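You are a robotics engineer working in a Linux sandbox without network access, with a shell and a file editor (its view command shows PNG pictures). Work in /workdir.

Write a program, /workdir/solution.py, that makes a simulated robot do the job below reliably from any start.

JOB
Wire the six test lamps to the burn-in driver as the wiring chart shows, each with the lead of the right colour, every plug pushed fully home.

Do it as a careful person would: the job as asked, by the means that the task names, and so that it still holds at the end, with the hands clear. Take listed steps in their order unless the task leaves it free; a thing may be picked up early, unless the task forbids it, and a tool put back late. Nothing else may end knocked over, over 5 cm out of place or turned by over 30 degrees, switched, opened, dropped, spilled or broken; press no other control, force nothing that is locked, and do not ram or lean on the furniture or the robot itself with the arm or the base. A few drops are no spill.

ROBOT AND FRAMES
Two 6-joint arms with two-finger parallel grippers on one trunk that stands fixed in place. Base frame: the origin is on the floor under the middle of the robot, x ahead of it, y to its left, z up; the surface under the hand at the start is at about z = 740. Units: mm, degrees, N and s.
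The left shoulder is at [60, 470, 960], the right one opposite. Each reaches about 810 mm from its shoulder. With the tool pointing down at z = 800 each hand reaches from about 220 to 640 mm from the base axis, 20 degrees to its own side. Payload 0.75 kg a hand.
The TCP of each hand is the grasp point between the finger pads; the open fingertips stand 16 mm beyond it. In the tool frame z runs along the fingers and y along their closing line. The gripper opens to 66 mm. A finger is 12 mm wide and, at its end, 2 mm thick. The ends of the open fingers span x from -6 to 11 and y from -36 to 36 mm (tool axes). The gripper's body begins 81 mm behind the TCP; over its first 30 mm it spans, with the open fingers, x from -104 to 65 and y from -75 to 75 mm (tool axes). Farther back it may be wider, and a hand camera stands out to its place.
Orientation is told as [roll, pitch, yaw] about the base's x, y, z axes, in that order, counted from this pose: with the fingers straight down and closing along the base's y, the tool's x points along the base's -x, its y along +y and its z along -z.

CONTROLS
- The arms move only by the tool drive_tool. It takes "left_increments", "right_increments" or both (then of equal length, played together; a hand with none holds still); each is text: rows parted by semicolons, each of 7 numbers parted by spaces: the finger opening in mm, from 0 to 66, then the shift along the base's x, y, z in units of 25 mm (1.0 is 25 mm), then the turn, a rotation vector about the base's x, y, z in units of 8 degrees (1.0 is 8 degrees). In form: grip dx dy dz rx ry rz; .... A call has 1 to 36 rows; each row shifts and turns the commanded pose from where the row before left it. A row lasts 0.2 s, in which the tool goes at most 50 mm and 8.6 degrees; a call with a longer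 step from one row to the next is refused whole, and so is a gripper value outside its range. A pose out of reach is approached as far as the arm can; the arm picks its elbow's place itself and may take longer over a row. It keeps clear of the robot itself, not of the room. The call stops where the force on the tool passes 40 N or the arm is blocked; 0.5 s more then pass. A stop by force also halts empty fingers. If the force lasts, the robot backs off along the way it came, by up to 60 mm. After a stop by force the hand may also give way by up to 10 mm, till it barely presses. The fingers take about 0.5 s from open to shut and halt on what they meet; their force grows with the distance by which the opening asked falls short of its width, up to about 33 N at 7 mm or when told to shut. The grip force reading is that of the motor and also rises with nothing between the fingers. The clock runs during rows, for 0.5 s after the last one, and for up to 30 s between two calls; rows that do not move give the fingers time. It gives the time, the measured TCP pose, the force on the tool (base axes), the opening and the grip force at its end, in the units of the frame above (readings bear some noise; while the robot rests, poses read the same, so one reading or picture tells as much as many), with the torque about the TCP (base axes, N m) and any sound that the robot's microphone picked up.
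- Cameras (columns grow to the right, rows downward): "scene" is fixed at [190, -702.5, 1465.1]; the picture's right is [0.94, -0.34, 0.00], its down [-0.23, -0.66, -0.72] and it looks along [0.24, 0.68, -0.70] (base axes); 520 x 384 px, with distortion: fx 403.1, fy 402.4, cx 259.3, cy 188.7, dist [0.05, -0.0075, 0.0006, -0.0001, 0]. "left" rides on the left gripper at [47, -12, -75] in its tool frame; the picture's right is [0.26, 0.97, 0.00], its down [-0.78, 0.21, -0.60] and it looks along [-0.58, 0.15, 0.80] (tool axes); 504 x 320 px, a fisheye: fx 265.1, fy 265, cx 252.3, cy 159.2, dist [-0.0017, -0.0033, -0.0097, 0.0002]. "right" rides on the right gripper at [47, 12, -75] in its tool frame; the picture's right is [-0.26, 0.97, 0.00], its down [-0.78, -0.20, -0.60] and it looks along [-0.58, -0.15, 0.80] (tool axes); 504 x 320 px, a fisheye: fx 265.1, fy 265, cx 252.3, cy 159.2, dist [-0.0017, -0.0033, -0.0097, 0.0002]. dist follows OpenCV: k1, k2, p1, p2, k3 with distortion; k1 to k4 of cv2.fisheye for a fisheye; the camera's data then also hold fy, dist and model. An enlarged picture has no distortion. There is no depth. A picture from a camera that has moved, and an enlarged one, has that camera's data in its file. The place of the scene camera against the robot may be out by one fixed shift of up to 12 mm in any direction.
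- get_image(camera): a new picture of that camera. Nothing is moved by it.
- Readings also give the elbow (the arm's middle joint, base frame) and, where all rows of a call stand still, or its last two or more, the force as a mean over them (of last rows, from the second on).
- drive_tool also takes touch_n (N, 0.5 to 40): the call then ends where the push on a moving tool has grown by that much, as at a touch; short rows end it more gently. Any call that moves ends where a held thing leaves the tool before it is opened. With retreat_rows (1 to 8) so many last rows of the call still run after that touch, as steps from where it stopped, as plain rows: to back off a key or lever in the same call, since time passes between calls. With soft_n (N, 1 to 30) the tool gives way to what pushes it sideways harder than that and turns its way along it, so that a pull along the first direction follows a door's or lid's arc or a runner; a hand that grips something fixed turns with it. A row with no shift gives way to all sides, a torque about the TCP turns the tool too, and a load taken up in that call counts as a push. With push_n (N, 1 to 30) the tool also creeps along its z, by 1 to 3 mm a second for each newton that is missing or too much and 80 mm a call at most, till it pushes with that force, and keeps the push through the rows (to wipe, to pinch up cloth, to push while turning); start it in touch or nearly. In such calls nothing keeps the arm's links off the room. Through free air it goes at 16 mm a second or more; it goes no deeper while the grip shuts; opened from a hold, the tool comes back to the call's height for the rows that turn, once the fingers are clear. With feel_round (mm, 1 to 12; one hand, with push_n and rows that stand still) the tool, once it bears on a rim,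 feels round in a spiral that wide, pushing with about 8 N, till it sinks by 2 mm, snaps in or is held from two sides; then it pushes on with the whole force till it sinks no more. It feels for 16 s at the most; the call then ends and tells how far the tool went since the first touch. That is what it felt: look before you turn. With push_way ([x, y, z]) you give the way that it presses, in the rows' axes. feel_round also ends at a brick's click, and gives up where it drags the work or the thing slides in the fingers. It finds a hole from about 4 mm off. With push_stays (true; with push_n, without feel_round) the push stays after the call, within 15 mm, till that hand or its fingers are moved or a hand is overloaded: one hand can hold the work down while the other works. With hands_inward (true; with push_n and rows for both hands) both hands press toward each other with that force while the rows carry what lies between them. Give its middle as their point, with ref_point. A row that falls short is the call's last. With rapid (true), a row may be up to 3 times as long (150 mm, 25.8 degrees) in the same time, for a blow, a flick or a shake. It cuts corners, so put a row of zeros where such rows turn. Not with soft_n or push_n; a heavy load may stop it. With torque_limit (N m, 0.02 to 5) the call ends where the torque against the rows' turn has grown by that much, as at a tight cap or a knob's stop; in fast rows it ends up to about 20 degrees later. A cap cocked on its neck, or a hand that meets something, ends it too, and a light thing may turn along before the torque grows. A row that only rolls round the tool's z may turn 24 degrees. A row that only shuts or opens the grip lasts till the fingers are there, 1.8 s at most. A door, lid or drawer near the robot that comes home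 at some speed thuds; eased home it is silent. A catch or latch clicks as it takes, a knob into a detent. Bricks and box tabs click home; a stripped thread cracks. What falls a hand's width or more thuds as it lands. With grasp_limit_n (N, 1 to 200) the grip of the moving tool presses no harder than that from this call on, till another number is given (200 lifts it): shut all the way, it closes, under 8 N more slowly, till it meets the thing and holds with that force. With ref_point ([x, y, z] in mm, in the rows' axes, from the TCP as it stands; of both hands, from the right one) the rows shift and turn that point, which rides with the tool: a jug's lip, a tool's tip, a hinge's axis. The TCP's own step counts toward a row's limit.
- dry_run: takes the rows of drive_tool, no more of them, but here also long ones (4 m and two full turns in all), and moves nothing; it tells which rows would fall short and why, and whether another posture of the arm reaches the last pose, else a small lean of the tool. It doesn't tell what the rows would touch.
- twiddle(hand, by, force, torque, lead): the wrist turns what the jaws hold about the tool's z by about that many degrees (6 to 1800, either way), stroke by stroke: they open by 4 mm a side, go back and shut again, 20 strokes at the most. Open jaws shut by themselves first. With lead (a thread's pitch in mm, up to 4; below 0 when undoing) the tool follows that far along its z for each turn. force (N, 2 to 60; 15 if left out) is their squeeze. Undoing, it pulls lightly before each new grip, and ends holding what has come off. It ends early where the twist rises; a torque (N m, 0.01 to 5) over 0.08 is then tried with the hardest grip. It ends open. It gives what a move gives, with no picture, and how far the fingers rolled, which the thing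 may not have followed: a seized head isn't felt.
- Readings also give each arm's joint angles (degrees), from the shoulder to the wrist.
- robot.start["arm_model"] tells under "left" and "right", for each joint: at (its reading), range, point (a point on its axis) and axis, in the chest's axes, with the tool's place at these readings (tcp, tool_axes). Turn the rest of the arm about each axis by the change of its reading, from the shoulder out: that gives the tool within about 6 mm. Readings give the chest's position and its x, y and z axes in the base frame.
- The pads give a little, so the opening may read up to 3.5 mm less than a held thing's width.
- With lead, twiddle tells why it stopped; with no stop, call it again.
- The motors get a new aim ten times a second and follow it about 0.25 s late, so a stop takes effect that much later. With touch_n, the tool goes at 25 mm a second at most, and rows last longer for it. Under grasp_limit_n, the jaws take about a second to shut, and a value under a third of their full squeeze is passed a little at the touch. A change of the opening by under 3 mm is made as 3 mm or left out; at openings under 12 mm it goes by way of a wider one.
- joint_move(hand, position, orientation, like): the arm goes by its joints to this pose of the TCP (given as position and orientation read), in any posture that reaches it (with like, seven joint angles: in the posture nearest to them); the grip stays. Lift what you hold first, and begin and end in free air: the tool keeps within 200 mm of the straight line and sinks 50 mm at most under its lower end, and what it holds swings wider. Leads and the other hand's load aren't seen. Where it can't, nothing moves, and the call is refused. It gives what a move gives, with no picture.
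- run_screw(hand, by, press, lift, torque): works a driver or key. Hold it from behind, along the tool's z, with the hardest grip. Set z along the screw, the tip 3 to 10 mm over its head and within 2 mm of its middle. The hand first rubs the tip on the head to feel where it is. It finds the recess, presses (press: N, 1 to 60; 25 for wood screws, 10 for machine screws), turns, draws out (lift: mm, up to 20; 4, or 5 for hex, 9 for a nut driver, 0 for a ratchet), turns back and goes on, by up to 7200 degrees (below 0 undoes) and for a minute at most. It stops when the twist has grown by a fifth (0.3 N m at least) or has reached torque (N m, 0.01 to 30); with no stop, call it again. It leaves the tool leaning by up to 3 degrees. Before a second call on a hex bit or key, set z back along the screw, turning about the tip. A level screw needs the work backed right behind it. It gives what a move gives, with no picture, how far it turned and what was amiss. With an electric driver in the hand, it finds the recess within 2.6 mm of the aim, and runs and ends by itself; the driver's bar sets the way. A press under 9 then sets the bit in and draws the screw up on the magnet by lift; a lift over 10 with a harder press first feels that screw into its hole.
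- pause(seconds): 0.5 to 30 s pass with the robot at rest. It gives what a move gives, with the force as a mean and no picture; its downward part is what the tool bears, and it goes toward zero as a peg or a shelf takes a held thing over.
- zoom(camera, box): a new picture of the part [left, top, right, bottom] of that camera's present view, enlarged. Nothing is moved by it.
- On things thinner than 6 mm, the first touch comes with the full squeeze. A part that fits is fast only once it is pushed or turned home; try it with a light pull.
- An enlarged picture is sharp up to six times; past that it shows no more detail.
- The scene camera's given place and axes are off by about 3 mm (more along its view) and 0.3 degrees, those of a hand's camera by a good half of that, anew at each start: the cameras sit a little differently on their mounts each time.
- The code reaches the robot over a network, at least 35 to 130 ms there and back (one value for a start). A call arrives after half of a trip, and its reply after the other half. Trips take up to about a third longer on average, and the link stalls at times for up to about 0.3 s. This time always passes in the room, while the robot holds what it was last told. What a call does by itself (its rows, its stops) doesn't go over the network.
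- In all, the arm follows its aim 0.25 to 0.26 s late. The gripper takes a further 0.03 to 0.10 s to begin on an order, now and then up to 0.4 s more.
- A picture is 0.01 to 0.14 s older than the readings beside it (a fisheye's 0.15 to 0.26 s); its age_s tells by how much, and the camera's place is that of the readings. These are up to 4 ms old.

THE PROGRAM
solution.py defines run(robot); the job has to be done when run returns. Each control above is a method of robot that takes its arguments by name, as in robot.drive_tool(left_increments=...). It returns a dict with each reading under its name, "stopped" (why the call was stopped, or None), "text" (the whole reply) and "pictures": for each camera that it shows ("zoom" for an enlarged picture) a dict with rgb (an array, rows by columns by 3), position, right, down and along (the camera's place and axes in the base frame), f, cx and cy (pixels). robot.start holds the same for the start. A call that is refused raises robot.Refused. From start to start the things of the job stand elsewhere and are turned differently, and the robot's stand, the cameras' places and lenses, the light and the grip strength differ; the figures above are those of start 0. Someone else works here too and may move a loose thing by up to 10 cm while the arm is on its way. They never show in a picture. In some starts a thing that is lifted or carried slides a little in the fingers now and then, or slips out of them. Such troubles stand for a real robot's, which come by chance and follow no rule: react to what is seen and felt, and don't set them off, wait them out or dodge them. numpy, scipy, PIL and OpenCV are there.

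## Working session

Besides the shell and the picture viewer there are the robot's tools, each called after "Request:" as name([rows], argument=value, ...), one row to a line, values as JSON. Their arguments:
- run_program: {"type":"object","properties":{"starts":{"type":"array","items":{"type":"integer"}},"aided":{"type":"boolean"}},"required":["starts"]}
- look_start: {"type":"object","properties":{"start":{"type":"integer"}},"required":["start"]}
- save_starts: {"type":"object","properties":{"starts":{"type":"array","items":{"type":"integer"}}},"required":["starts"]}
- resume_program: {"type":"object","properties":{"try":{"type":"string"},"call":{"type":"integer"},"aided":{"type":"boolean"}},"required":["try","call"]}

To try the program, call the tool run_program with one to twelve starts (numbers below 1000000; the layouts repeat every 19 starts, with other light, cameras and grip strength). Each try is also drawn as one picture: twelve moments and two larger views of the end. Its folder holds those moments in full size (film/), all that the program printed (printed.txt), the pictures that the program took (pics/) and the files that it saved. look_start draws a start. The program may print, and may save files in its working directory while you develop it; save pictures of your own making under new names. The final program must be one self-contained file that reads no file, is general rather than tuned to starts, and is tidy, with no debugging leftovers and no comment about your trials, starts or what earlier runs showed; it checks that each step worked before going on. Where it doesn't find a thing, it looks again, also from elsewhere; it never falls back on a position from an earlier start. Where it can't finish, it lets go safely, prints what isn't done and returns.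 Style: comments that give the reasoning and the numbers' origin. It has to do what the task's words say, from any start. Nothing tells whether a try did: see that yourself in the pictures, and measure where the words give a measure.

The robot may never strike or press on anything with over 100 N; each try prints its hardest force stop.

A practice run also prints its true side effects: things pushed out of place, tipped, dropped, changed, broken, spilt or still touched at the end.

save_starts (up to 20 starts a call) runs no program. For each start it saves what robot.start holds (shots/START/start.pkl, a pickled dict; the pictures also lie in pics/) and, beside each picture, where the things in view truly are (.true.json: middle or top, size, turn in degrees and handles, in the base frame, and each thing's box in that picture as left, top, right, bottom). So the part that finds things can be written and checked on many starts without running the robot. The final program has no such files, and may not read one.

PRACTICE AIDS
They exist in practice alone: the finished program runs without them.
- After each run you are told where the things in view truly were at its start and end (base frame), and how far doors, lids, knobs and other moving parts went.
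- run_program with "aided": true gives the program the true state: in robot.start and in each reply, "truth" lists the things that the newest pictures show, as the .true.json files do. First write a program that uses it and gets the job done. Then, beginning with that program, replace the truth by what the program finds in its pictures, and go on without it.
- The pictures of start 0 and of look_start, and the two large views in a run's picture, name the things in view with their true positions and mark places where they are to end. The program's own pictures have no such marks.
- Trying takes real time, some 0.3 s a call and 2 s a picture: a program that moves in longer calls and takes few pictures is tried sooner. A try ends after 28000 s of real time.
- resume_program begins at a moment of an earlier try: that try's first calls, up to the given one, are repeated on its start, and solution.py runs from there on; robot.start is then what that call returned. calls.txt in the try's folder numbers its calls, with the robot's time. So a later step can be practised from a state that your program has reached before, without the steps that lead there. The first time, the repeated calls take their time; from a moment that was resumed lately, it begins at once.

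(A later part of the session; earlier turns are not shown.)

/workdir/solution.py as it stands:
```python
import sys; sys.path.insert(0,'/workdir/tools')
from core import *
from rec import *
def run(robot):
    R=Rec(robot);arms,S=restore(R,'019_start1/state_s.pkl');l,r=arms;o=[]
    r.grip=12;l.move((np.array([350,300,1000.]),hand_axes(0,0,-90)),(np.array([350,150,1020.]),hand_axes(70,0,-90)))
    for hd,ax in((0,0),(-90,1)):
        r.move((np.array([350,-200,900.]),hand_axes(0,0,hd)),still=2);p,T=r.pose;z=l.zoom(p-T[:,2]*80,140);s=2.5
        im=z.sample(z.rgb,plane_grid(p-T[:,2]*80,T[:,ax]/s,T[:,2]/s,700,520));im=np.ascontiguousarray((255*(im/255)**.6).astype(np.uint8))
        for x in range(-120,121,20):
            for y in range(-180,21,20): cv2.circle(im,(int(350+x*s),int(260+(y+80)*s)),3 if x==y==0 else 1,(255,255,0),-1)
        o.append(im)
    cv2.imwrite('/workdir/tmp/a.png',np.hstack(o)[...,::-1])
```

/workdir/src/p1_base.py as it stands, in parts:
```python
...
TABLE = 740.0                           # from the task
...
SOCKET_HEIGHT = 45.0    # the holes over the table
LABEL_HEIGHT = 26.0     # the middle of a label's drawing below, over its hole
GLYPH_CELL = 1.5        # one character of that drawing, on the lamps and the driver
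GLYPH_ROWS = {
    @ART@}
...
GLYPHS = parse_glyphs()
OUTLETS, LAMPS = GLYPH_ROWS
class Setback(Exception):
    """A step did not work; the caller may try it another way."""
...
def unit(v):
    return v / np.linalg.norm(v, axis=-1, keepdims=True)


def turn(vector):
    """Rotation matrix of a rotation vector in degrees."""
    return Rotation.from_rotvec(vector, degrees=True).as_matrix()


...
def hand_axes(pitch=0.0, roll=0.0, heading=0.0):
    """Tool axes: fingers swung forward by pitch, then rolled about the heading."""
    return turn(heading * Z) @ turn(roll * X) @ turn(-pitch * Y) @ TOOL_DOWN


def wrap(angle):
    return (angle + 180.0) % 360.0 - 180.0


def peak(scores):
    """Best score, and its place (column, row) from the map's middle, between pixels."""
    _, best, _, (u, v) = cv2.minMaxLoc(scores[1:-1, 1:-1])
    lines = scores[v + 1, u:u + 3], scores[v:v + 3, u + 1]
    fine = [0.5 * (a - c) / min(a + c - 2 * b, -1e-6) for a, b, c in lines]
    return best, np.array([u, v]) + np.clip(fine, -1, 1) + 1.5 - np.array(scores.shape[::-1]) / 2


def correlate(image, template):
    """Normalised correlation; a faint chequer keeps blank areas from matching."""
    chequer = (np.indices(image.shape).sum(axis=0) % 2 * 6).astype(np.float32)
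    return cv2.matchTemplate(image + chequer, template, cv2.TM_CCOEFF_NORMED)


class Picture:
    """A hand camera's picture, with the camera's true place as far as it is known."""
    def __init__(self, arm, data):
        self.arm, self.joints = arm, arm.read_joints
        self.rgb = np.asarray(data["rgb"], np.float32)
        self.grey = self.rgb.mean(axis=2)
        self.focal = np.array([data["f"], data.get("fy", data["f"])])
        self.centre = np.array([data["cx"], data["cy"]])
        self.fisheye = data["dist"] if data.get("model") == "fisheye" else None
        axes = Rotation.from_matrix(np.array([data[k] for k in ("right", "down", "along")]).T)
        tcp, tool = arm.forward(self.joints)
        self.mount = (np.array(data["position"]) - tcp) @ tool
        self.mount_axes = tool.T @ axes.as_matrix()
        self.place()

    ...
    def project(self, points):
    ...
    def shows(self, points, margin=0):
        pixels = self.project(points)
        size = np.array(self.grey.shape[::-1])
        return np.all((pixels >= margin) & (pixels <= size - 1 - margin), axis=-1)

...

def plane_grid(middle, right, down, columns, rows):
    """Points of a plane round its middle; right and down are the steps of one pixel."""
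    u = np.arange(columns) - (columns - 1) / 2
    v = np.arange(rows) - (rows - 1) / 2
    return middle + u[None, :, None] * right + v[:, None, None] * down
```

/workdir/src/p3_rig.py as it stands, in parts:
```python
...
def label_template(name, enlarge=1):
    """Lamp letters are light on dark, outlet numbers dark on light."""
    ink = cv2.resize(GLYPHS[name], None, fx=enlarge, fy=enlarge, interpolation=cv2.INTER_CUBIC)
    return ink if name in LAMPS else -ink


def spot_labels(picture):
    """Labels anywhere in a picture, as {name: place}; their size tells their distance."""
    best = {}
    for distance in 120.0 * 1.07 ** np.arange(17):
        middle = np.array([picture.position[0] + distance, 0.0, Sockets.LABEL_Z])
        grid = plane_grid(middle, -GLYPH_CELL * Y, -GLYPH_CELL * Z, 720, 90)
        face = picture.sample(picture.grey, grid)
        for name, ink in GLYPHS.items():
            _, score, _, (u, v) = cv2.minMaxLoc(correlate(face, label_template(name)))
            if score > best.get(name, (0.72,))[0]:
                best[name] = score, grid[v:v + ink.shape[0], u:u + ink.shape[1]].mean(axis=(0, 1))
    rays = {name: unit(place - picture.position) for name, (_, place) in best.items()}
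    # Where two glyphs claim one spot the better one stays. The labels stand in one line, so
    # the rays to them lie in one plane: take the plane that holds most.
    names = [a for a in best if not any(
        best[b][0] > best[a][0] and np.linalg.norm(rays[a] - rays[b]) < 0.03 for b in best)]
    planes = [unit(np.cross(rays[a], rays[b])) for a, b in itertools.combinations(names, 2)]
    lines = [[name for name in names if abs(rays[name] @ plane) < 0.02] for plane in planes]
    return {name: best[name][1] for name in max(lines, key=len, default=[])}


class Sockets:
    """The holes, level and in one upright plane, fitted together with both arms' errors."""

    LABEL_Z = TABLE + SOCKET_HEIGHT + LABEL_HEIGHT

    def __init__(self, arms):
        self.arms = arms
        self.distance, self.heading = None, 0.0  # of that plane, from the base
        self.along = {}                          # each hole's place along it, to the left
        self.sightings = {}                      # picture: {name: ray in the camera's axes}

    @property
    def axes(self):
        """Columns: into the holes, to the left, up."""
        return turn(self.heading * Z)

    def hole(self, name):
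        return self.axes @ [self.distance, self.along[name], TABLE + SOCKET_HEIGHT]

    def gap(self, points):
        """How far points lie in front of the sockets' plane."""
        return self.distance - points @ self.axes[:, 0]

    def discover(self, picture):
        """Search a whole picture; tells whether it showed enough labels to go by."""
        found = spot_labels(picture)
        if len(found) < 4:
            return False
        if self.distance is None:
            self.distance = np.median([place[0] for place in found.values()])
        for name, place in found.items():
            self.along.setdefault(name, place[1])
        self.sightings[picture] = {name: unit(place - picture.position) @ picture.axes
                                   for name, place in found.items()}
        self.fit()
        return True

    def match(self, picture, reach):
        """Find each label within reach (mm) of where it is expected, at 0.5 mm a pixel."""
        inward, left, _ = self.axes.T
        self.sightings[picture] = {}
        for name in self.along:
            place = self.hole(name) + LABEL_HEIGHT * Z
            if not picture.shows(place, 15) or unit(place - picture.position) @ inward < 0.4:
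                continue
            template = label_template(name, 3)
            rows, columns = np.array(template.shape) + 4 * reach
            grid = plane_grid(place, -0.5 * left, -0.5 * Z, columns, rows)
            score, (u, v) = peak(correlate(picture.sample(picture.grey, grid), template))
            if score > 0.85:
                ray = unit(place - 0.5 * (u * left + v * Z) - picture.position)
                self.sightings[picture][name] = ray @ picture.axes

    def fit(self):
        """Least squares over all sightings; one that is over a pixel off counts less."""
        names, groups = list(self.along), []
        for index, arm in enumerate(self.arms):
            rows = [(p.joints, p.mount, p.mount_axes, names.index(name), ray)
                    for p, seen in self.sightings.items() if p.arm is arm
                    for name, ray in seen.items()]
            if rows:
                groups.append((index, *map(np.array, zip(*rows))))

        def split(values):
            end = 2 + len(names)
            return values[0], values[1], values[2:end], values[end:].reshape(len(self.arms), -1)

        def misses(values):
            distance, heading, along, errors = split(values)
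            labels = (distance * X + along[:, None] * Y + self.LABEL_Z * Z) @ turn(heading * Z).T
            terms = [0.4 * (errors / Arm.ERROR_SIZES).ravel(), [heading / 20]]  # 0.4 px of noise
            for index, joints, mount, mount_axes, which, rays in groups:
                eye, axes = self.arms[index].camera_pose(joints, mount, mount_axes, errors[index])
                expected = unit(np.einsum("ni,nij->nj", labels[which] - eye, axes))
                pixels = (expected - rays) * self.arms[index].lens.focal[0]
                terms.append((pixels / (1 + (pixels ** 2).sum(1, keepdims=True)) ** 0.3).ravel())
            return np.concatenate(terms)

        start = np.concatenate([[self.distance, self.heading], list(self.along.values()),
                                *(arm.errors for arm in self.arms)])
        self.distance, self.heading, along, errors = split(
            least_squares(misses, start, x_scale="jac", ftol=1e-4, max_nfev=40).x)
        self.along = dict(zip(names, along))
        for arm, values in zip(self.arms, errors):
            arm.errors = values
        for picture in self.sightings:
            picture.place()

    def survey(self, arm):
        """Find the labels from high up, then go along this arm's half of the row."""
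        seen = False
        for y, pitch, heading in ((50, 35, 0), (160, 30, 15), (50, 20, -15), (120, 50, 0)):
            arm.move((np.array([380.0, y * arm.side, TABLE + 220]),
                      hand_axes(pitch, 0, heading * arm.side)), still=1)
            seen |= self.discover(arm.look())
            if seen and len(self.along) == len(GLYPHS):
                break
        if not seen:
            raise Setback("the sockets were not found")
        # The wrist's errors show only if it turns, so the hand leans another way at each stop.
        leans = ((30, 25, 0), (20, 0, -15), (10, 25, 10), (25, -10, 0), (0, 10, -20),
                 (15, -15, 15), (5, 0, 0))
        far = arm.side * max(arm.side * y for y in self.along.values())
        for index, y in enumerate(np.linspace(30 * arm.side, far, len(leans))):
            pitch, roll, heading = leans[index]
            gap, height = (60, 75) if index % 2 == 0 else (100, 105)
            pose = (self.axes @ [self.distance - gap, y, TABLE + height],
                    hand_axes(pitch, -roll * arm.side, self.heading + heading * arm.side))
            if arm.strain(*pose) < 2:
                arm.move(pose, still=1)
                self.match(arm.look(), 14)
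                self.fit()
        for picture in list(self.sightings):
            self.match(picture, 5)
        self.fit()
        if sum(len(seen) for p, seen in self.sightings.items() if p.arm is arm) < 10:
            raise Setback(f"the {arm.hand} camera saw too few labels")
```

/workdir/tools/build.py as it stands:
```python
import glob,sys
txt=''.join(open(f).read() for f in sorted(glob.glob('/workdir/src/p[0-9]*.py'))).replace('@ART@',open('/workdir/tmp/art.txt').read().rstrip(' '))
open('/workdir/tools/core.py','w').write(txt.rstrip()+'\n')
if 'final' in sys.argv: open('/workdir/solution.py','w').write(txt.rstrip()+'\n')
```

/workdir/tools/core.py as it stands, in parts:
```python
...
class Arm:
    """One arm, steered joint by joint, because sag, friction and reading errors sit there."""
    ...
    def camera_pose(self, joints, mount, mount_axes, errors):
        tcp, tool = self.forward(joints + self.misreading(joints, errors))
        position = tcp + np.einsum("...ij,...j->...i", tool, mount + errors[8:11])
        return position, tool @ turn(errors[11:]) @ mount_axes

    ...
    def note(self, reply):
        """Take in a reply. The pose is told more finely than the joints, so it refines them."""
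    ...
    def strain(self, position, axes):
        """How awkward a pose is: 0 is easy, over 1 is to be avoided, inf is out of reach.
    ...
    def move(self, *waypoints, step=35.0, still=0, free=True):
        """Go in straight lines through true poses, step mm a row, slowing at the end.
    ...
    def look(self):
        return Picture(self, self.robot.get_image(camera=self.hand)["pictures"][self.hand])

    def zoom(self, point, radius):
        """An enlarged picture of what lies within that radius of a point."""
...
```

View /workdir/tmp/a.png

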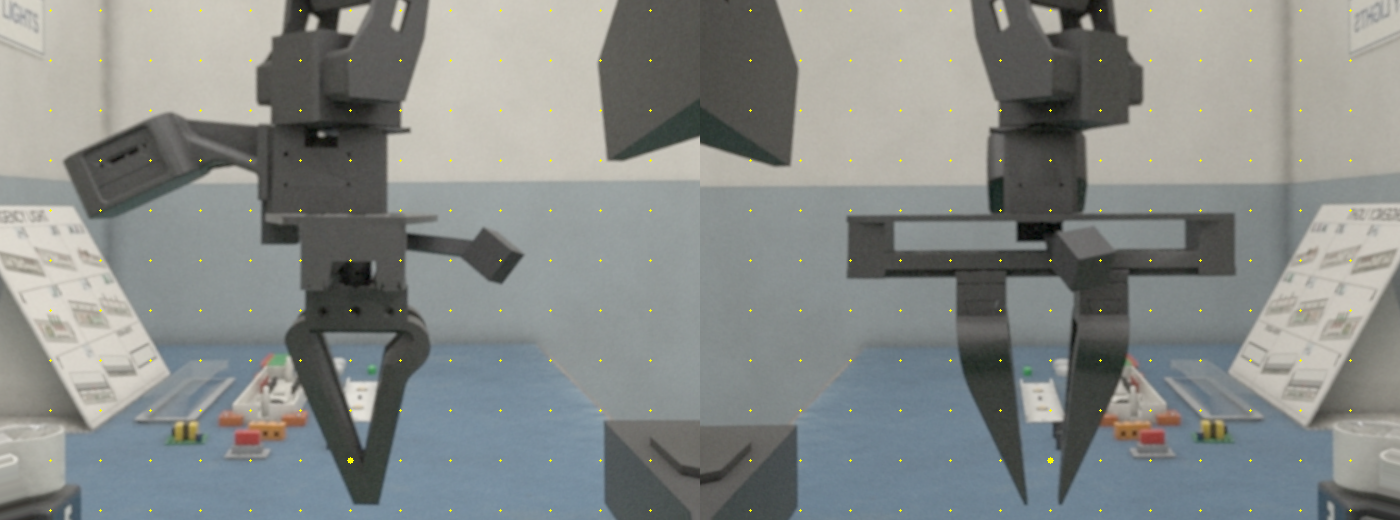

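```bash
cd /workdir; python3 - <<'E'
s=open('src/p3_rig.py').read()
i=s.index('class Sockets:')
s=s[:i].replace('Sockets.LABEL_Z','TABLE + SOCKET_HEIGHT + LABEL_HEIGHT').replace("""        middle = np.array([picture.position[0] + distance, 0.0, TABLE + SOCKET_HEIGHT + LABEL_HEIGHT])
""","""        middle = (picture.position[0] + distance) * X + (TABLE + SOCKET_HEIGHT + LABEL_HEIGHT) * Z
""")+'''class Sockets:
    """The row of holes as one arm sees it, fitted together with that arm's errors.

    The holes are level and in one upright plane. Each arm has its own fit, so what is left of
    its errors is the same when it looks and when it reaches.
    """

    def __init__(self, arm):
        self.arm = arm
        self.distance, self.heading = None, 0.0  # of that plane, from the base
        self.table = TABLE
        self.along = {}      # each hole's place along the plane, to the left
        self.sightings = {}  # picture: {name: ray to its label, in the camera's axes}

    @property
    def axes(self):
        """Columns: into the holes, to the left, up."""
        return turn(self.heading * Z)

    def point(self, gap, along, height):
        return self.axes @ [self.distance - gap, along, self.table + height]

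    def hole(self, name):
        return self.point(0.0, self.along[name], SOCKET_HEIGHT)

    def gap(self, points):
        """How far points lie in front of the sockets' plane."""
        return self.distance - points @ self.axes[:, 0]

    def discover(self, picture):
        """Search a whole picture; it counts if it shows at least four labels in line."""
        found = spot_labels(picture)
        if len(found) < 4:
            return
        if self.distance is None:
            self.distance = np.median([place[0] for place in found.values()])
        for name, place in found.items():
            self.along.setdefault(name, place[1])
        self.sightings[picture] = {name: unit(place - picture.position) @ picture.axes
                                   for name, place in found.items()}
        self.fit()

    def match(self, picture, reach):
        """Find each label within reach (mm) of where it is expected, at 0.5 mm a pixel."""
        inward, left, _ = self.axes.T
        self.sightings[picture] = {}
        for name in self.along:
            place = self.hole(name) + LABEL_HEIGHT * Z
            corners = plane_grid(place, 18 * left, 28 * Z, 2, 2)
            if unit(place - picture.position) @ inward < 0.4 or not picture.clear(corners).all():
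                continue
            template = label_template(name, 3)
            rows, columns = np.array(template.shape) + 4 * reach
            grid = plane_grid(place, -0.5 * left, -0.5 * Z, columns, rows)
            score, (u, v) = peak(correlate(picture.sample(picture.grey, grid), template))
            if score > 0.85:
                ray = unit(place - 0.5 * (u * left + v * Z) - picture.position)
                self.sightings[picture][name] = ray @ picture.axes

    def fit(self):
        """Least squares over all sightings; one that is over a pixel off counts less."""
        names = list(self.along)
        rows = [(picture.joints, picture.mount, picture.mount_axes, names.index(name), ray)
                for picture, seen in self.sightings.items() for name, ray in seen.items()]
        if len(rows) < 4:
            raise Setback(f"the {self.arm.hand} camera lost the labels")
        joints, mount, mount_axes, which, rays = map(np.array, zip(*rows))
        cuts = [3, 3 + len(names)]

        def misses(values):
            (distance, heading, table), along, errors = np.split(values, cuts)
            labels = distance * X + along[:, None] * Y + (table + SOCKET_HEIGHT + LABEL_HEIGHT) * Z
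            eye, axes = self.arm.camera_pose(joints, mount, mount_axes, errors)
            expected = np.einsum("ni,nij->nj", labels[which] @ turn(heading * Z).T - eye, axes)
            pixels = (unit(expected) - rays) * self.arm.lens.focal[0]
            pixels /= (1 + np.sum(pixels ** 2, axis=1, keepdims=True)) ** 0.3
            unlikely = np.r_[errors / Arm.ERROR_SIZES, heading / 10, (table - TABLE) / 4]
            return np.r_[pixels.ravel(), 0.4 * unlikely]  # a sighting is good to 0.4 pixels

        start = np.r_[self.distance, self.heading, self.table, list(self.along.values()),
                      self.arm.errors]
        best = least_squares(misses, start, x_scale="jac", ftol=1e-4, max_nfev=40).x
        (self.distance, self.heading, self.table), along, self.arm.errors = np.split(best, cuts)
        self.along = dict(zip(names, along))
        for picture in self.sightings:
            picture.place()

    def survey(self):
        """Find the labels from high up, then go along this arm's half of the row."""
        arm, side = self.arm, self.arm.side
        for index, (y, pitch, heading) in enumerate(
                ((60, 35, 0), (60, 35, -25), (180, 30, 15), (120, 20, 0), (120, 50, 0))):
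            arm.move((np.array([380.0, y * side, TABLE + 220]),
                      hand_axes(pitch, 0, heading * side)), still=1)
            self.discover(arm.look())
            if index and len(self.along) >= len(GLYPHS) - 1:  # the farthest is the other arm's
                break
        if self.distance is None:
            raise Setback(f"the {arm.hand} camera did not find the sockets")
        # The wrist's errors show only if it turns, so the hand leans another way at each stop.
        # Share of the way out, gap, height, pitch, roll and heading (outward is positive):
        stops = ((0.0, 45, 110, 30, 25, 0), (0.0, 70, 120, 35, 10, -20), (0.2, 50, 65, 15, 25, 0),
                 (0.25, 60, 120, 35, -10, 15), (0.45, 50, 65, 10, 0, -10),
                 (0.5, 70, 125, 40, 20, 0), (0.7, 45, 120, 25, -15, -20),
                 (0.75, 50, 65, 15, 0, 0), (0.85, 60, 125, 30, 10, 20), (1.0, 50, 65, 10, 0, 0))
        far = max(side * y for y in self.along.values())
        for share, gap, height, pitch, roll, heading in stops:
            pose = (self.point(gap, side * (35 + share * (far - 35)), height),
                    hand_axes(pitch, -roll * side, self.heading + heading * side))
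            if arm.strain(*pose) < 2:
                arm.move(pose, still=1)
                self.match(arm.look(), 14)
                self.fit()
        for picture in list(self.sightings):
            self.match(picture, 5)
        self.fit()
        if sum(map(len, self.sightings.values())) < 15:
            raise Setback(f"the {arm.hand} camera saw too few labels")


# ---------------------------------------------------------------- the chart

# The printed colours, as shares of the paper's red, green and blue.
PRINTED = {"red": (0.9, 0.3, 0.27), "yellow": (1.0, 0.85, 0.27), "blue": (0.3, 0.48, 0.85),
           "green": (0.3, 0.68, 0.4), "white": (1.0, 1.0, 1.0), "black": (0.26, 0.26, 0.28)}


def read_column(picture, sockets, names):
    """The chart's outlet or lamp column as {colour: name}, or None if it is not all in view."""
    inward, left, _ = sockets.axes.T
    down = -unit(Z + 0.47 * inward)         # the card leans back by 25 degrees
    middle = sockets.point(-190, 0.0, 190)  # behind the driver; the sizes tried cover the rest
    best = (0.0,)
    for cell in 1.3 * 1.06 ** np.arange(9):
        grid = plane_grid(middle, -cell * left, cell * down, int(900 / cell), int(330 / cell))
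        card = picture.sample(cv2.GaussianBlur(picture.grey, (0, 0), 0.8), grid)
        scores = np.array([correlate(card, -GLYPHS[name]) for name in names])
        # The upright strip in which all six glyphs fit best; the words have other type.
        first = max(cv2.dilate(scores.max(axis=1), np.ones((1, 21))).sum(axis=0).argmax() - 12, 0)
        found = [cv2.minMaxLoc(score[:, first:first + 25])[1::2] for score in scores]
        rows, columns = GLYPHS[names[0]].shape
        places = [grid[v:v + rows, first + u:first + u + columns].mean(axis=(0, 1))
                  for _, (u, v) in found]
        best = max(best, (min(score for score, _ in found), np.array(places)), key=lambda b: b[0])
    if best[0] < 0.7:
        return None
    places = best[1]
    steps = np.diff(places[np.argsort(places @ down)], axis=0)
    spacing = np.linalg.norm(steps.mean(axis=0))
    if np.abs(steps - steps.mean(axis=0)).max() >= 0.2 * spacing:
        return None
    # Each lead's drawn plug lies 1.15 row spacings from the glyph, toward the chart's middle.
    toward = (left if names == LAMPS else -left) * spacing
    smooth = cv2.GaussianBlur(picture.rgb, (0, 0), 1.5)
    spots = places + 0.04 * spacing * down + np.array([1.15, 0.5])[:, None, None] * toward
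    swatches, paper = picture.sample(smooth, spots)
    shares = swatches / np.maximum(paper, 1.0)
    unlike = np.linalg.norm(shares[:, None] - np.array(list(PRINTED.values())), axis=2)
    rows, colours = linear_sum_assignment(unlike)
    if unlike[rows, colours].max() > 0.33 or not picture.shows(spots).all():
        return None
    return {list(PRINTED)[colour]: names[row] for row, colour in zip(rows, colours)}


def read_chart(views):
    """{colour: (outlet, lamp)}. The fingers hide part of the card, so the hand pans over it."""
    columns = {OUTLETS: None, LAMPS: None}
    for sockets in views:
        arm = sockets.arm
        for heading in (0, 15, -15, -30, 30):
            arm.move((sockets.point(150, 60 * arm.side, 220),
                      hand_axes(38, 0, sockets.heading + heading)), still=1)
            tcp, tool = arm.pose
            picture = arm.zoom(tcp - 18 * tool[:, 0], 42)  # through the gap between the fingers
            for names in columns:
                columns[names] = columns[names] or read_column(picture, sockets, names)
            if all(columns.values()):
                return {c: (columns[OUTLETS][c], columns[LAMPS][c]) for c in PRINTED}
        arm.move(arm.rest)
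    raise Setback("the chart could not be read")


'''
open('src/p3_rig.py','w').write(s)
s=open('src/p1_base.py').read()
s=s.replace("self.arm, self.joints = arm, arm.read_joints","self.arm, self.joints, self.opening = arm, arm.read_joints, arm.opening")
s=s.replace('''

def plane_grid(''','''
    def finger_mask(self, margin, shift=0.0, sides=(-1, 1)):
        """Where the fingers are in the picture, widened by margin (mm at the fingertips)."""
        mask = np.zeros(self.grey.shape, np.uint8)
        for side, part in itertools.product(sides, FINGER_PARTS):
            corners = (part + self.opening / 2 * Y) * [1, side, 1] + shift * Y
            places = self.position + (corners - self.mount) @ self.mount_axes @ self.axes.T
            cv2.fillConvexPoly(mask, cv2.convexHull(np.int32(self.project(places))), 1)
        size = 2 * int(margin * self.focal[0] / 95) + 1  # the tips are 95 mm from the camera
        return cv2.dilate(mask, cv2.getStructuringElement(cv2.MORPH_ELLIPSE, (size, size)))

    def clear(self, points):
        """Which points of a grid are in the picture and not behind a finger."""
        return self.shows(points, 2) & (self.sample(self.finger_mask(2.0), points) == 0)


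def plane_grid(''')
s=s.replace('''GLYPH_ROWS = {''','''# A finger as two convex parts, blade and root (tool axes, y from its inner face).
FINGER_TIP = [(8, 0, 16), (-3, 0, 16), (8, 2, 16)]
FINGER_WAIST = [(20, 0, -26), (20, 19, -26), (-13, 0, -26)]
FINGER_PARTS = (np.array(FINGER_TIP + FINGER_WAIST),
                np.array(FINGER_WAIST + [(28, 3, -36), (28, 27, -36), (36, 60, -50),
                                         (20, 60, -75), (20, 3, -72), (-20, 0, -62)]))
GLYPH_ROWS = {''')
open('src/p1_base.py','w').write(s)
E
cat > src/p4_plug.py <<'E'
# ---------------------------------------------------------------- plugs in pictures

# A plug's own axes: x toward the pin, from the middle of the body's front face. The body is a
# square of 14 mm with bulging sides, and a tapered sleeve leads into the cable.
PIN, BODY, SLEEVE, HALF_WIDTH = 9.0, 26.0, 10.0, 7.0
CORNERS = np.vstack([np.array([(0, 7, -2.4), (0, 7, 2.4), (0, 5.7, 5.7)]) @ turn(90 * k * X)
                     for k in range(4)])
CIRCLE = np.array([turn(30 * k * X) @ Y for k in range(12)])
BODY_SHAPE = np.vstack([size * CORNERS - back * X for back, size in
                        ((0, 0.87), (1, 1.0), (BODY - 1, 1.0), (BODY, 0.87))])
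SLEEVE_SHAPE = np.vstack([4.1 * CIRCLE - BODY * X, 2.8 * CIRCLE - (BODY + SLEEVE) * X])
CABLE_SHAPE = np.vstack([2 * CIRCLE - BODY * X, 2 * CIRCLE - (BODY + 25) * X])
PIN_SHAPE = np.vstack([2.5 * CIRCLE, 2.0 * CIRCLE + PIN * X])

# Tints (see below) less the mat's, which takes out the light and the camera's colour cast.
TINTS = {"red": (1.15, 0.03, -0.22), "yellow": (0.45, -0.8, 0.08), "blue": (-0.13, 0.64, -0.1),
         "green": (-0.42, -0.38, 0.0), "white": (0.31, 0.11, 0.13), "black": (0.31, 0.13, -0.33)}
MAT_TINTS = ((0.0, 0.0, 0.0), (-0.03, -0.02, -0.27))  # lit and in shadow


def tint(rgb):
    """Logs of red and blue over green, and of brightness, which counts a third: shade alters it."""
    red, green, blue = np.moveaxis(np.log(rgb + 8.0), -1, 0)
    return np.stack([red - green, blue - green, 0.35 * green], axis=-1)


class TableView:
    """A picture laid onto the plane of the loose plugs' axes, 1 mm a pixel, sorted by colour."""

    def __init__(self, picture, sockets):
        self.picture, self.sockets = picture, sockets
        inward, left, _ = sockets.axes.T
        middle = sockets.point(153, picture.position @ left, HALF_WIDTH)
        self.grid = plane_grid(middle, inward, left, 300, 600)
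        steep = unit(picture.position - self.grid)[..., 2] > 0.45
        self.seen = picture.clear(self.grid) & steep
        tints = tint(picture.sample(cv2.GaussianBlur(picture.rgb, (0, 0), 0.7), self.grid))
        if self.seen.any():
            tints -= np.median(tints[self.seen], axis=0)
        kinds = np.float32([*TINTS.values(), *MAT_TINTS])
        nearest = np.sum((tints[:, :, None] - kinds) ** 2, axis=-1).argmin(axis=-1)
        self.kind = np.where(self.seen, nearest, len(TINTS))

    def sample(self, image, points):
        pixels = np.float32((points - self.grid[0, 0]) @ self.sockets.axes[:, :2])
        return cv2.remap(np.float32(image), pixels, None, cv2.INTER_LINEAR)

    def likeness(self, mask, middle, heading):
        """How well a plug near there, as it would look from the camera, fits the mask."""
        axes = turn(heading * Z)
        sight = (middle - self.picture.position) @ axes
        template = np.zeros((4 * 31, 4 * 69), np.float32)  # drawn four times as fine
        for shape, ink in (PIN_SHAPE, 0.2), (CABLE_SHAPE, 1), (SLEEVE_SHAPE, 1), (BODY_SHAPE, 1):
            flat = (shape + BODY / 2 * X - shape[:, 2:] * sight / sight[2])[:, :2]
            cv2.fillConvexPoly(template, cv2.convexHull(np.int32(4 * (flat + (34.5, 15.5)))), ink)
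        template = cv2.resize(template, (69, 31), interpolation=cv2.INTER_AREA)
        patch = self.sample(mask, plane_grid(middle, axes[:, 0], axes[:, 1], 69 + 22, 31 + 8))
        score, shift = peak(correlate(255 * patch, template))
        return score, heading, middle + axes[:, :2] @ shift

    def plugs(self, colour):
        """The loose plugs of a colour, as (middle of the body, heading of the pin)."""
        mask = np.float32(self.kind == list(TINTS).index(colour))
        thick = cv2.GaussianBlur(mask, (0, 0), 4.5)  # a body reaches 0.85 here, a cable 0.35
        found = []
        for _ in range(8):
            _, level, _, (u, v) = cv2.minMaxLoc(thick)
            if level < 0.6:
                break
            cv2.circle(thick, (u, v), 13, 0, -1)
            heading, middle = 0.0, self.grid[v, u]
            for turns in np.arange(-180, 180, 12), np.arange(-8, 9, 2):
                score, heading, middle = max(
                    (self.likeness(mask, middle, heading + by) for by in turns), key=lambda f: f[0])
            whole = self.sample(self.seen, plane_grid(middle, *turn(heading * Z).T[:2], 40, 18))
            if score > 0.68 and whole.mean() > 0.97:
                found.append((score, middle, wrap(heading)))
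        found.sort(key=lambda f: -f[0])
        return [(middle, heading) for index, (_, middle, heading) in enumerate(found)
                if all(np.linalg.norm(middle - other) > 12 for _, other, _ in found[:index])][:2]


E
python3 tools/build.py
cat > tools/t1.py <<'E'
import sys,json,types; sys.path.insert(0,'/workdir/tools')
from core import *; from rec import *
def load(s):
    L=pickle.load(open(f'/workdir/runs/018_start{s}/log.pkl','rb'));R=types.SimpleNamespace(start=L[0][2]);S={h:Sockets(Arm(R,h)) for h in('left','right')};V=[]
    for l in L[1:]:
        if l[0]=='go': S[l[1]].arm.note(l[4])
        elif l[1]!='scene':
            k=S[l[1]];p=Picture(k.arm,l[2]['pictures']['zoom' if l[0]=='zoom' else l[1]]);V.append(p)
            if k.distance is None:k.discover(p)
            elif l[0]=='img' and len(V)%2: k.match(p,14);k.fit()
    for p in V:p.place()
    return S,V
def truth(s):
    o=[]
    for c in('scene','left','right'):
        T=json.load(open(f'/workdir/shots/{s}/pics/000_{c}.true.json'));T=T['things'] if isinstance(T,dict) else T
        o+=[(t['name'].split()[0],tuple(t['centre']),wrap(t['yaw']+90)) for t in T if 'plug' in t['name']]
    return sorted(set(o))
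if __name__=='__main__':
  ims=[]
  for s in (0,1,4,8,13,16):
    S,V=load(s);T=truth(s)
    for k in S.values(): print(s,np.array([k.distance,k.heading,k.table]),np.diff(sorted(k.along.values())))
    print([''.join(c[n] for n in PRINTED) if c else None for i in(0,1,35,36) for c in [read_column(V[i],S[V[i].arm.hand],n) for n in(OUTLETS,LAMPS)]])
    E={};t=time.time()
    for i,p in enumerate(V):
        if p.fisheye is None: continue
        tv=TableView(p,S[p.arm.hand])
        for c in TINTS:
            for m,h in tv.plugs(c):
                tt=[x for x in T if x[0]==c]
                if not tt: E.setdefault(c,[]).append([*m[:2],h]);continue
                b=min(tt,key=lambda x:np.linalg.norm(m-x[1]));e=[*(m-b[1])[:2],wrap(h-b[2])]
                if np.abs(e).max()>16: print('  bad',i,c,m,h,b)
                else: E.setdefault(p.arm.hand,[]).append(e)
        if i in(32,) or (i==64 and s<5): ims.append(np.hstack([p.sample(p.rgb,tv.grid)*(.5+.5*tv.seen[...,None]),np.array([[255,0,0],[255,255,0],[0,0,255],[0,255,0],[255,255,255],[0,0,0],[90,120,110],[60,80,75]])[tv.kind]])[100:500][:,np.r_[110:300,410:600]])
    print({k:(len(v),np.mean(v,0),np.std(v,0)) for k,v in E.items() if k!='black'},np.round(E.get('black',[])).astype(int).tolist(),time.time()-t)
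  cv2.imwrite('/workdir/tmp/a.png',np.vstack([np.hstack(ims[:4]),np.hstack(ims[4:8])])[...,::-1].astype(np.uint8))
E
python3 tools/t1.py
```

```text
0 [525.88   0.19 730.54] [39.56 40.61 39.12 39.88 40.11 89.83 79.98 80.19]
0 [529.51   0.54 746.27] [ 79.62  79.8   90.29  39.85  39.97  39.92  40.03  39.98  90.58 159.44]
[None, None, None, None, '123546', None, '123546', None]
{'right': (64, array([2.32, 3.73, 0.06]), array([1.98, 1.33, 1.83])), 'left': (74, array([-3.32, -0.72, -0.09]), array([0.84, 1.74, 1.37]))} [[398, -217, -6], [395, -266, -22], [398, -218, -4], [394, -269, -26], [398, -218, -8], [398, -217, -4], [395, -267, -22], [398, -218, -6], [395, -268, -24], [398, -217, -4], [394, -268, -24], [398, -217, -4], [395, -266, -20], [399, -217, -4], [395, -266, -22], [399, -216, 0], [396, -266, -20], [396, -265, -18], [399, -214, 2], [396, -265, -18], [395, -265, -16], [398, -216, 4], [395, -266, -18], [398, -216, 0], [395, -266, -20], [398, -216, 0], [398, -218, -4], [395, -268, -22], [399, -218, -2], [396, -269, -24]] 18.159870147705078
1 [537.87  -0.23 741.  ] [170.53  40.08  40.1   40.    40.27  40.09  90.13  79.93  80.01]
1 [537.5   -1.46 737.15] [79.91 79.71 90.04 40.   40.1  40.04 40.28 40.08 90.37]
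['123546', None, '123546', None, '123546', None, '123546', None]
  bad 3 green [ 458.85 -179.05  744.15] -4.0 ('green', (455.0, -163.0, 747.0), 0.0)
  bad 8 green [ 459.56 -179.39  744.15] -4.0 ('green', (455.0, -163.0, 747.0), 0.0)
  bad 17 white [ 481.26 -334.77  744.15] 6.0 ('white', (480.0, -318.0, 747.0), 7.0)
  bad 17 white [ 486.96 -395.61  744.15] 4.0 ('white', (488.0, -378.0, 747.0), 7.0)
  bad 20 white [ 480.81 -334.02  744.15] 4.0 ('white', (480.0, -318.0, 747.0), 7.0)
  bad 20 white [ 486.44 -394.36  744.15] 4.0 ('white', (488.0, -378.0, 747.0), 7.0)
  bad 45 green [ 459.3  -107.52  748.  ] 176.0 ('green', (456.0, -103.0, 747.0), 0.0)
  bad 47 red [410.99 137.55 748.  ] -162.0 ('red', (402.0, 140.0, 747.0), 18.0)
  bad 51 green [ 468.89 -111.28  748.  ] 96.0 ('green', (456.0, -103.0, 747.0), 0.0)
  bad 56 blue [472.34 -14.2  748.  ] 154.0 ('blue', (471.0, -13.0, 747.0), -22.0)
  bad 65 green [ 459.03 -168.17  748.  ] 176.0 ('green', (455.0, -163.0, 747.0), 0.0)
{'right': (44, array([  4.84, -13.89,  -1.14]), array([3.82, 1.36, 1.37])), 'left': (89, array([ 8.16, -3.25, -0.09]), array([2.51, 1.31, 1.61]))} [[455, -277, 12], [436, -220, 14], [435, -219, 16], [436, -219, 16], [437, -221, 12], [438, -220, 12], [436, -218, 16], [436, -217, 16], [436, -217, 16], [437, -217, 18], [456, -275, 18], [436, -216, 18], [455, -275, 16], [455, -274, 18], [436, -216, 18], [456, -274, 16], [456, -272, 20], [455, -272, 22], [455, -273, 20], [455, -274, 18], [436, -217, 18], [455, -275, 16], [436, -217, 18], [436, -220, 12], [455, -275, 18], [441, -207, 22]] 18.758091688156128
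4 [523.15  -1.08 743.49] [168.36  39.98  39.56  39.97  39.98  39.98  90.02  79.97  80.25]
4 [529.71   1.12 741.91] [80.53 80.16 90.23 40.08 40.08 39.94 39.95 39.96 89.49 80.28 79.15]
[None, None, None, 'BCAFED', '123546', None, '123546', None]
  bad 20 white [ 439.56 -319.7   748.91] 44.0 ('white', (433.0, -325.0, 747.0), -136.0)
  bad 20 white [ 445.92 -369.32  748.91] -4.0 ('white', (438.0, -373.0, 748.0), 179.0)
  bad 21 white [ 440.02 -318.94  748.91] 44.0 ('white', (433.0, -325.0, 747.0), -136.0)
  bad 22 white [ 446.01 -368.07  748.91] -2.0 ('white', (438.0, -373.0, 748.0), 179.0)
  bad 22 white [ 440.21 -318.92  748.91] 44.0 ('white', (433.0, -325.0, 747.0), -136.0)
  bad 23 white [ 440.93 -318.78  748.91] 44.0 ('white', (433.0, -325.0, 747.0), -136.0)
  bad 25 white [ 445.72 -368.78  748.91] -2.0 ('white', (438.0, -373.0, 748.0), 179.0)
  bad 25 white [ 439.8  -319.37  748.91] 44.0 ('white', (433.0, -325.0, 747.0), -136.0)
  bad 26 white [ 440.75 -318.32  748.91] 46.0 ('white', (433.0, -325.0, 747.0), -136.0)
  bad 26 white [ 447.28 -367.82  748.91] 0.0 ('white', (438.0, -373.0, 748.0), 179.0)
  bad 27 white [ 446.93 -367.93  748.91] 0.0 ('white', (438.0, -373.0, 748.0), 179.0)
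  bad 27 white [ 440.75 -319.    748.91] 44.0 ('white', (433.0, -325.0, 747.0), -136.0)
  bad 28 white [ 440.33 -318.23  748.91] 46.0 ('white', (433.0, -325.0, 747.0), -136.0)
  bad 28 white [ 446.71 -367.43  748.91] 2.0 ('white', (438.0, -373.0, 748.0), 179.0)
  bad 30 white [ 445.9  -368.09  748.91] 0.0 ('white', (438.0, -373.0, 748.0), 179.0)
  bad 31 white [ 440.32 -319.03  748.91] 44.0 ('white', (433.0, -325.0, 747.0), -136.0)
{'right': (31, array([2.09, 6.85, 1.71]), array([1.48, 0.77, 1.95])), 'left': (67, array([-3.45, -7.45, -1.24]), array([2.08, 0.5 , 1.5 ]))} [[413, -182, 26], [422, -239, 24], [413, -184, 18], [412, -182, 26], [422, -241, 20], [413, -183, 22], [413, -183, 24], [423, -240, 22], [413, -183, 22], [413, -183, 24], [422, -240, 24], [413, -183, 24], [413, -182, 30], [423, -241, 22], [413, -183, 26], [422, -240, 24], [423, -240, 24], [423, -240, 24], [423, -240, 28], [422, -239, 34], [422, -240, 28], [412, -182, 30], [422, -240, 24], [413, -183, 28], [414, -183, 24], [422, -240, 24], [413, -183, 24], [423, -240, 20], [413, -184, 18], [423, -239, 20], [399, -195, 22]] 18.087326049804688
8 [538.87   0.82 736.71] [169.6   40.01  40.28  40.18  40.13  40.02  90.1   79.84]
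8 [531.    -0.08 740.52] [80.31 79.76 90.09 39.97 40.09 40.06 39.95 39.96 89.58 80.37 79.83]
[None, None, None, None, '123546', None, '123546', None]
  bad 12 white [ 482.19 -339.34  747.52] 174.0 ('white', (485.0, -338.0, 747.0), -9.0)
{'right': (43, array([ 1.65, -1.02, -0.14]), array([0.68, 0.61, 2.18])), 'left': (67, array([7.49, 5.19, 1.43]), array([1.54, 1.25, 1.66]))} [[472, -232, -8], [469, -293, -12], [472, -233, -10], [472, -231, -4], [468, -291, -6], [472, -232, -6], [468, -293, -10], [472, -232, -6], [473, -232, -6], [472, -232, -6], [472, -232, -4], [468, -293, -8], [467, -292, -6], [467, -291, -4], [473, -230, 0], [466, -291, 0], [471, -231, 0], [467, -291, -2], [468, -292, -4], [471, -232, -6]] 18.18205451965332
13 [532.44   0.29 741.88] [78.9  90.09 39.99 40.6  40.33 39.92 40.12 90.04 79.93 79.95]
13 [528.91  -0.22 740.64] [ 79.96  79.65  89.9   40.08  40.06  40.01  39.92  40.07  90.36 160.51]
[None, None, None, None, '123546', None, '123546', None]
{'right': (49, array([-0.86, -1.67, -0.63]), array([0.73, 1.04, 1.47])), 'left': (48, array([ 2.67,  1.02, -0.31]), array([0.7 , 0.69, 1.67]))} [[437, -240, 16], [456, -296, 22], [436, -240, 16], [437, -241, 12], [456, -296, 18], [437, -241, 14], [438, -240, 16], [458, -299, 10], [439, -242, 12], [438, -240, 18], [437, -240, 18], [438, -240, 18], [437, -240, 18], [437, -239, 20], [458, -297, 16], [457, -297, 18], [437, -239, 20], [458, -297, 18], [438, -238, 22], [457, -296, 20], [437, -237, 24], [456, -296, 20], [437, -237, 24], [457, -297, 18], [437, -241, 16]] 17.233307600021362
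16 [540.52   0.71 738.91] [80.16 89.5  39.6  40.32 39.98 39.97 40.08 89.97 79.86 80.32]
16 [539.72  -0.25 740.29] [80.13 79.94 90.14 39.96 39.9  39.79 39.89 40.12 90.86 79.15 80.73]
[None, None, None, None, '123546', None, '123546', None]
{'right': (38, array([10.1 , -2.49,  0.13]), array([1.35, 0.75, 1.88])), 'left': (77, array([9.96, 5.93, 0.53]), array([1.48, 1.06, 2.43]))} [[445, -256, -26], [498, -208, -22], [444, -255, -26], [445, -255, -24], [483, -201, -18], [498, -207, -20], [498, -206, -18], [444, -254, -20], [498, -207, -18], [445, -254, -20], [499, -205, -14], [445, -253, -18], [499, -206, -16], [445, -253, -18], [499, -206, -16], [445, -254, -20], [445, -253, -16], [500, -205, -12], [445, -253, -18], [498, -207, -18], [445, -254, -20], [502, -199, -22], [450, -248, -32], [503, -201, -26]] 19.29818892478943
```

View /workdir/tmp/a.png

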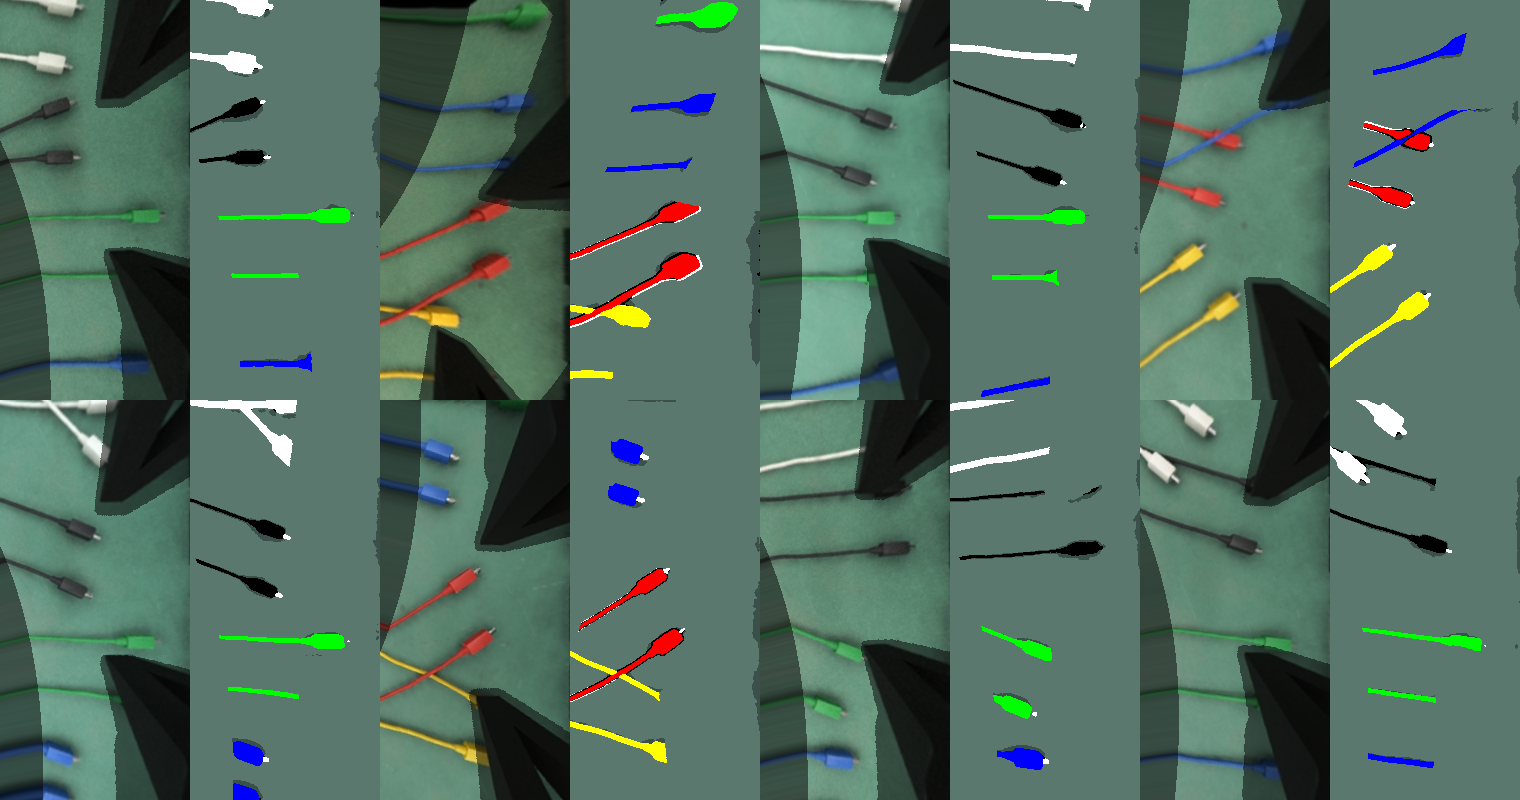

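```bash
cd /workdir; python3 - <<'E'
s=open('src/p3_rig.py').read()
i=s.index('    def match(self');j=s.index('    def fit(self')
s=s[:i]+'''    def match(self, picture, reach):
        """Read the labels along the row, within reach (mm) of their height, 0.5 mm a pixel."""
        inward, left, _ = self.axes.T
        rows, columns = label_template(LAMPS[0], 3).shape
        middle = self.point(0.0, picture.position @ left, SOCKET_HEIGHT + LABEL_HEIGHT)
        grid = plane_grid(middle, -0.5 * left, -0.5 * Z, 1800, rows + 4 * reach)
        face, clear = picture.sample(picture.grey, grid), picture.clear(grid)
        scores = np.array([correlate(face, label_template(name, 3)) for name in GLYPHS])
        level = scores.max(axis=(0, 1))[3:-3]
        seen = self.sightings[picture] = {}
        while level.max() > 0.85:
            u = level.argmax()
            level[max(u - columns, 0):u + columns] = 0.0
            which = scores[:, :, u:u + 7].max(axis=(1, 2)).argmax()
            _, (right, down) = peak(scores[which, :, u:u + 7])
            top = round(2 * reach + down)
            place = grid[:, u + 3:u + 3 + columns].mean(axis=(0, 1)) - (right * left + down * Z) / 2
            ray = unit(place - picture.position)
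            if ray @ inward > 0.4 and clear[top:top + rows, u + 5:u + 1 + columns].all():
                seen.setdefault(list(GLYPHS)[which], ray @ picture.axes)

    def vote(self):
        """Put each label where most pictures read it, and drop the misreadings."""
        inward, left, _ = self.axes.T
        self.along = {}
        for name in GLYPHS:
            rays = {p: p.axes @ seen[name] for p, seen in self.sightings.items() if name in seen}
            spots = np.array([(p.position + ray * self.gap(p.position) / (ray @ inward)) @ left
                              for p, ray in rays.items()])
            if rays:
                agree = np.abs(spots[:, None] - spots) < 30  # lamps stand 80 mm apart
                majority = agree[agree.sum(axis=1).argmax()]
                self.along[name] = np.median(spots[majority])
                for picture in itertools.compress(rays, ~majority):
                    del self.sightings[picture][name]

'''+s[j:]
s=s.replace('''counts less."""
        names''','''counts less."""
        self.vote()
        names''')
i=s.index('    def discover(self');j=s.index('    def match(self')
s=s[:i]+'''    def discover(self, picture):
        """Make a first fit from a picture that shows at least four labels in line."""
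        found = spot_labels(picture)
        if len(found) >= 4:
            self.distance = np.median([place[0] for place in found.values()])
            self.sightings = {picture: {name: unit(place - picture.position) @ picture.axes
                                        for name, place in found.items()}}
            self.fit()

'''+s[j:]
i=s.index('        for index, (y, pitch, heading) in enumerate(');j=s.index("            raise Setback(f\"the {arm.hand} camera did not")
s=s[:i]+'''        self.distance = None
        for y, pitch, heading in (60, 35, 0), (180, 30, 15), (120, 20, -15), (120, 50, 0):
            arm.move((np.array([380.0, y * side, TABLE + 220]),
                      hand_axes(pitch, 0, heading * side)), still=1)
            self.discover(arm.look())
            if self.distance is not None:
                break
        else:
'''+s[j:]
s=s.replace("self.match(arm.look(), 14)","self.match(arm.look(), 20)").replace("if arm.strain(*pose) < 2:","if arm.strain(*pose) < 3:")
s=s.replace("    if best[0] < 0.7:","    if DBG: DBG(names,best)\n    if best[0] < 0.7:")
open('src/p3_rig.py','w').write(s)
s=open('src/p4_plug.py').read()
s=s.replace("T[:2], 40, 18))","T[:2], 52, 16))")
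open('src/p4_plug.py','w').write(s)
E
python3 tools/build.py; cat > tools/t2.py <<'E'
from t1 import *
import core
core.DBG=lambda n,b: print('  ',n[0],round(b[0],2),np.round(b[1][:,1:]).astype(int).tolist()) if n[0]=='A' else None
for s in (0,4,8,13,16):
    S,V=load(s)
    for k in S.values(): print(s,np.array([k.distance,k.heading,k.table]),np.diff(sorted(k.along.values())))
    print([''.join(c[n] for n in PRINTED) if c else None for i in(0,1) for c in [read_column(V[i],S[V[i].arm.hand],n) for n in(LAMPS,)]])
E
python3 tools/t2.py
```

```text
0 [525.93   0.2  730.59] [39.57 40.62 39.11 39.9  40.11 89.84 79.99 80.2 ]
0 [529.56   0.53 746.02] [ 79.66  79.92  90.13  39.87  39.97  39.9   40.08  39.99  90.66 159.49]
   A 0.88 [[-129, 955], [-134, 861], [-127, 986], [-134, 861], [-130, 923], [-132, 892]]
   A 0.92 [[-130, 955], [-126, 1017], [-128, 986], [-126, 1017], [-131, 924], [-133, 893]]
[None, None]
4 [523.18  -1.06 743.51] [168.43  39.99  39.56  39.97  39.99  39.98  90.02  79.97  80.24]
4 [529.7    1.12 741.89] [80.52 80.17 90.23 40.07 40.09 39.93 39.93 39.98 89.47 80.28 79.15]
   A 0.86 [[-177, 950], [-181, 855], [-177, 982], [-181, 855], [-179, 919], [-179, 888]]
   A 0.9 [[-177, 952], [-175, 1013], [-175, 983], [-181, 857], [-179, 921], [-179, 890]]
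[None, 'BCAFED']
8 [538.84   0.78 736.44] [169.44  39.99  40.3   40.14  40.12  40.    90.06  79.84  80.15]
8 [531.02  -0.08 740.51] [80.3  79.76 90.09 39.97 40.09 40.07 39.95 39.95 89.61 80.38 79.84]
   A 0.86 [[-150, 949], [-151, 853], [-150, 979], [-153, 853], [-151, 916], [-151, 885]]
   A 0.91 [[-150, 949], [-148, 1011], [-148, 980], [-148, 1011], [-150, 919], [-151, 886]]
[None, None]
13 [532.49   0.29 741.92] [78.97 90.16 40.01 40.6  40.26 40.01 40.11 90.08 79.93 79.94]
13 [528.93  -0.23 740.66] [ 79.96  79.65  89.9   40.08  40.06  40.01  39.93  40.07  90.37 160.54]
   A 0.88 [[-189, 948], [-192, 854], [-187, 979], [-192, 854], [-189, 917], [-190, 887]]
   A 0.92 [[-188, 949], [-191, 856], [-186, 980], [-191, 856], [-189, 920], [-189, 887]]
[None, None]
16 [540.56   0.71 738.92] [80.17 89.51 39.61 40.33 39.98 39.98 40.07 89.97 79.86 80.32]
16 [539.75  -0.25 740.37] [80.12 79.95 90.14 39.96 39.9  39.79 39.89 40.12 90.87 79.17 80.75]
   A 0.82 [[-217, 949], [-214, 1010], [-215, 980], [-214, 1010], [-218, 917], [-220, 886]]
   A 0.87 [[-217, 950], [-213, 1010], [-214, 980], [-213, 1010], [-219, 918], [-220, 887]]
[None, None]
```

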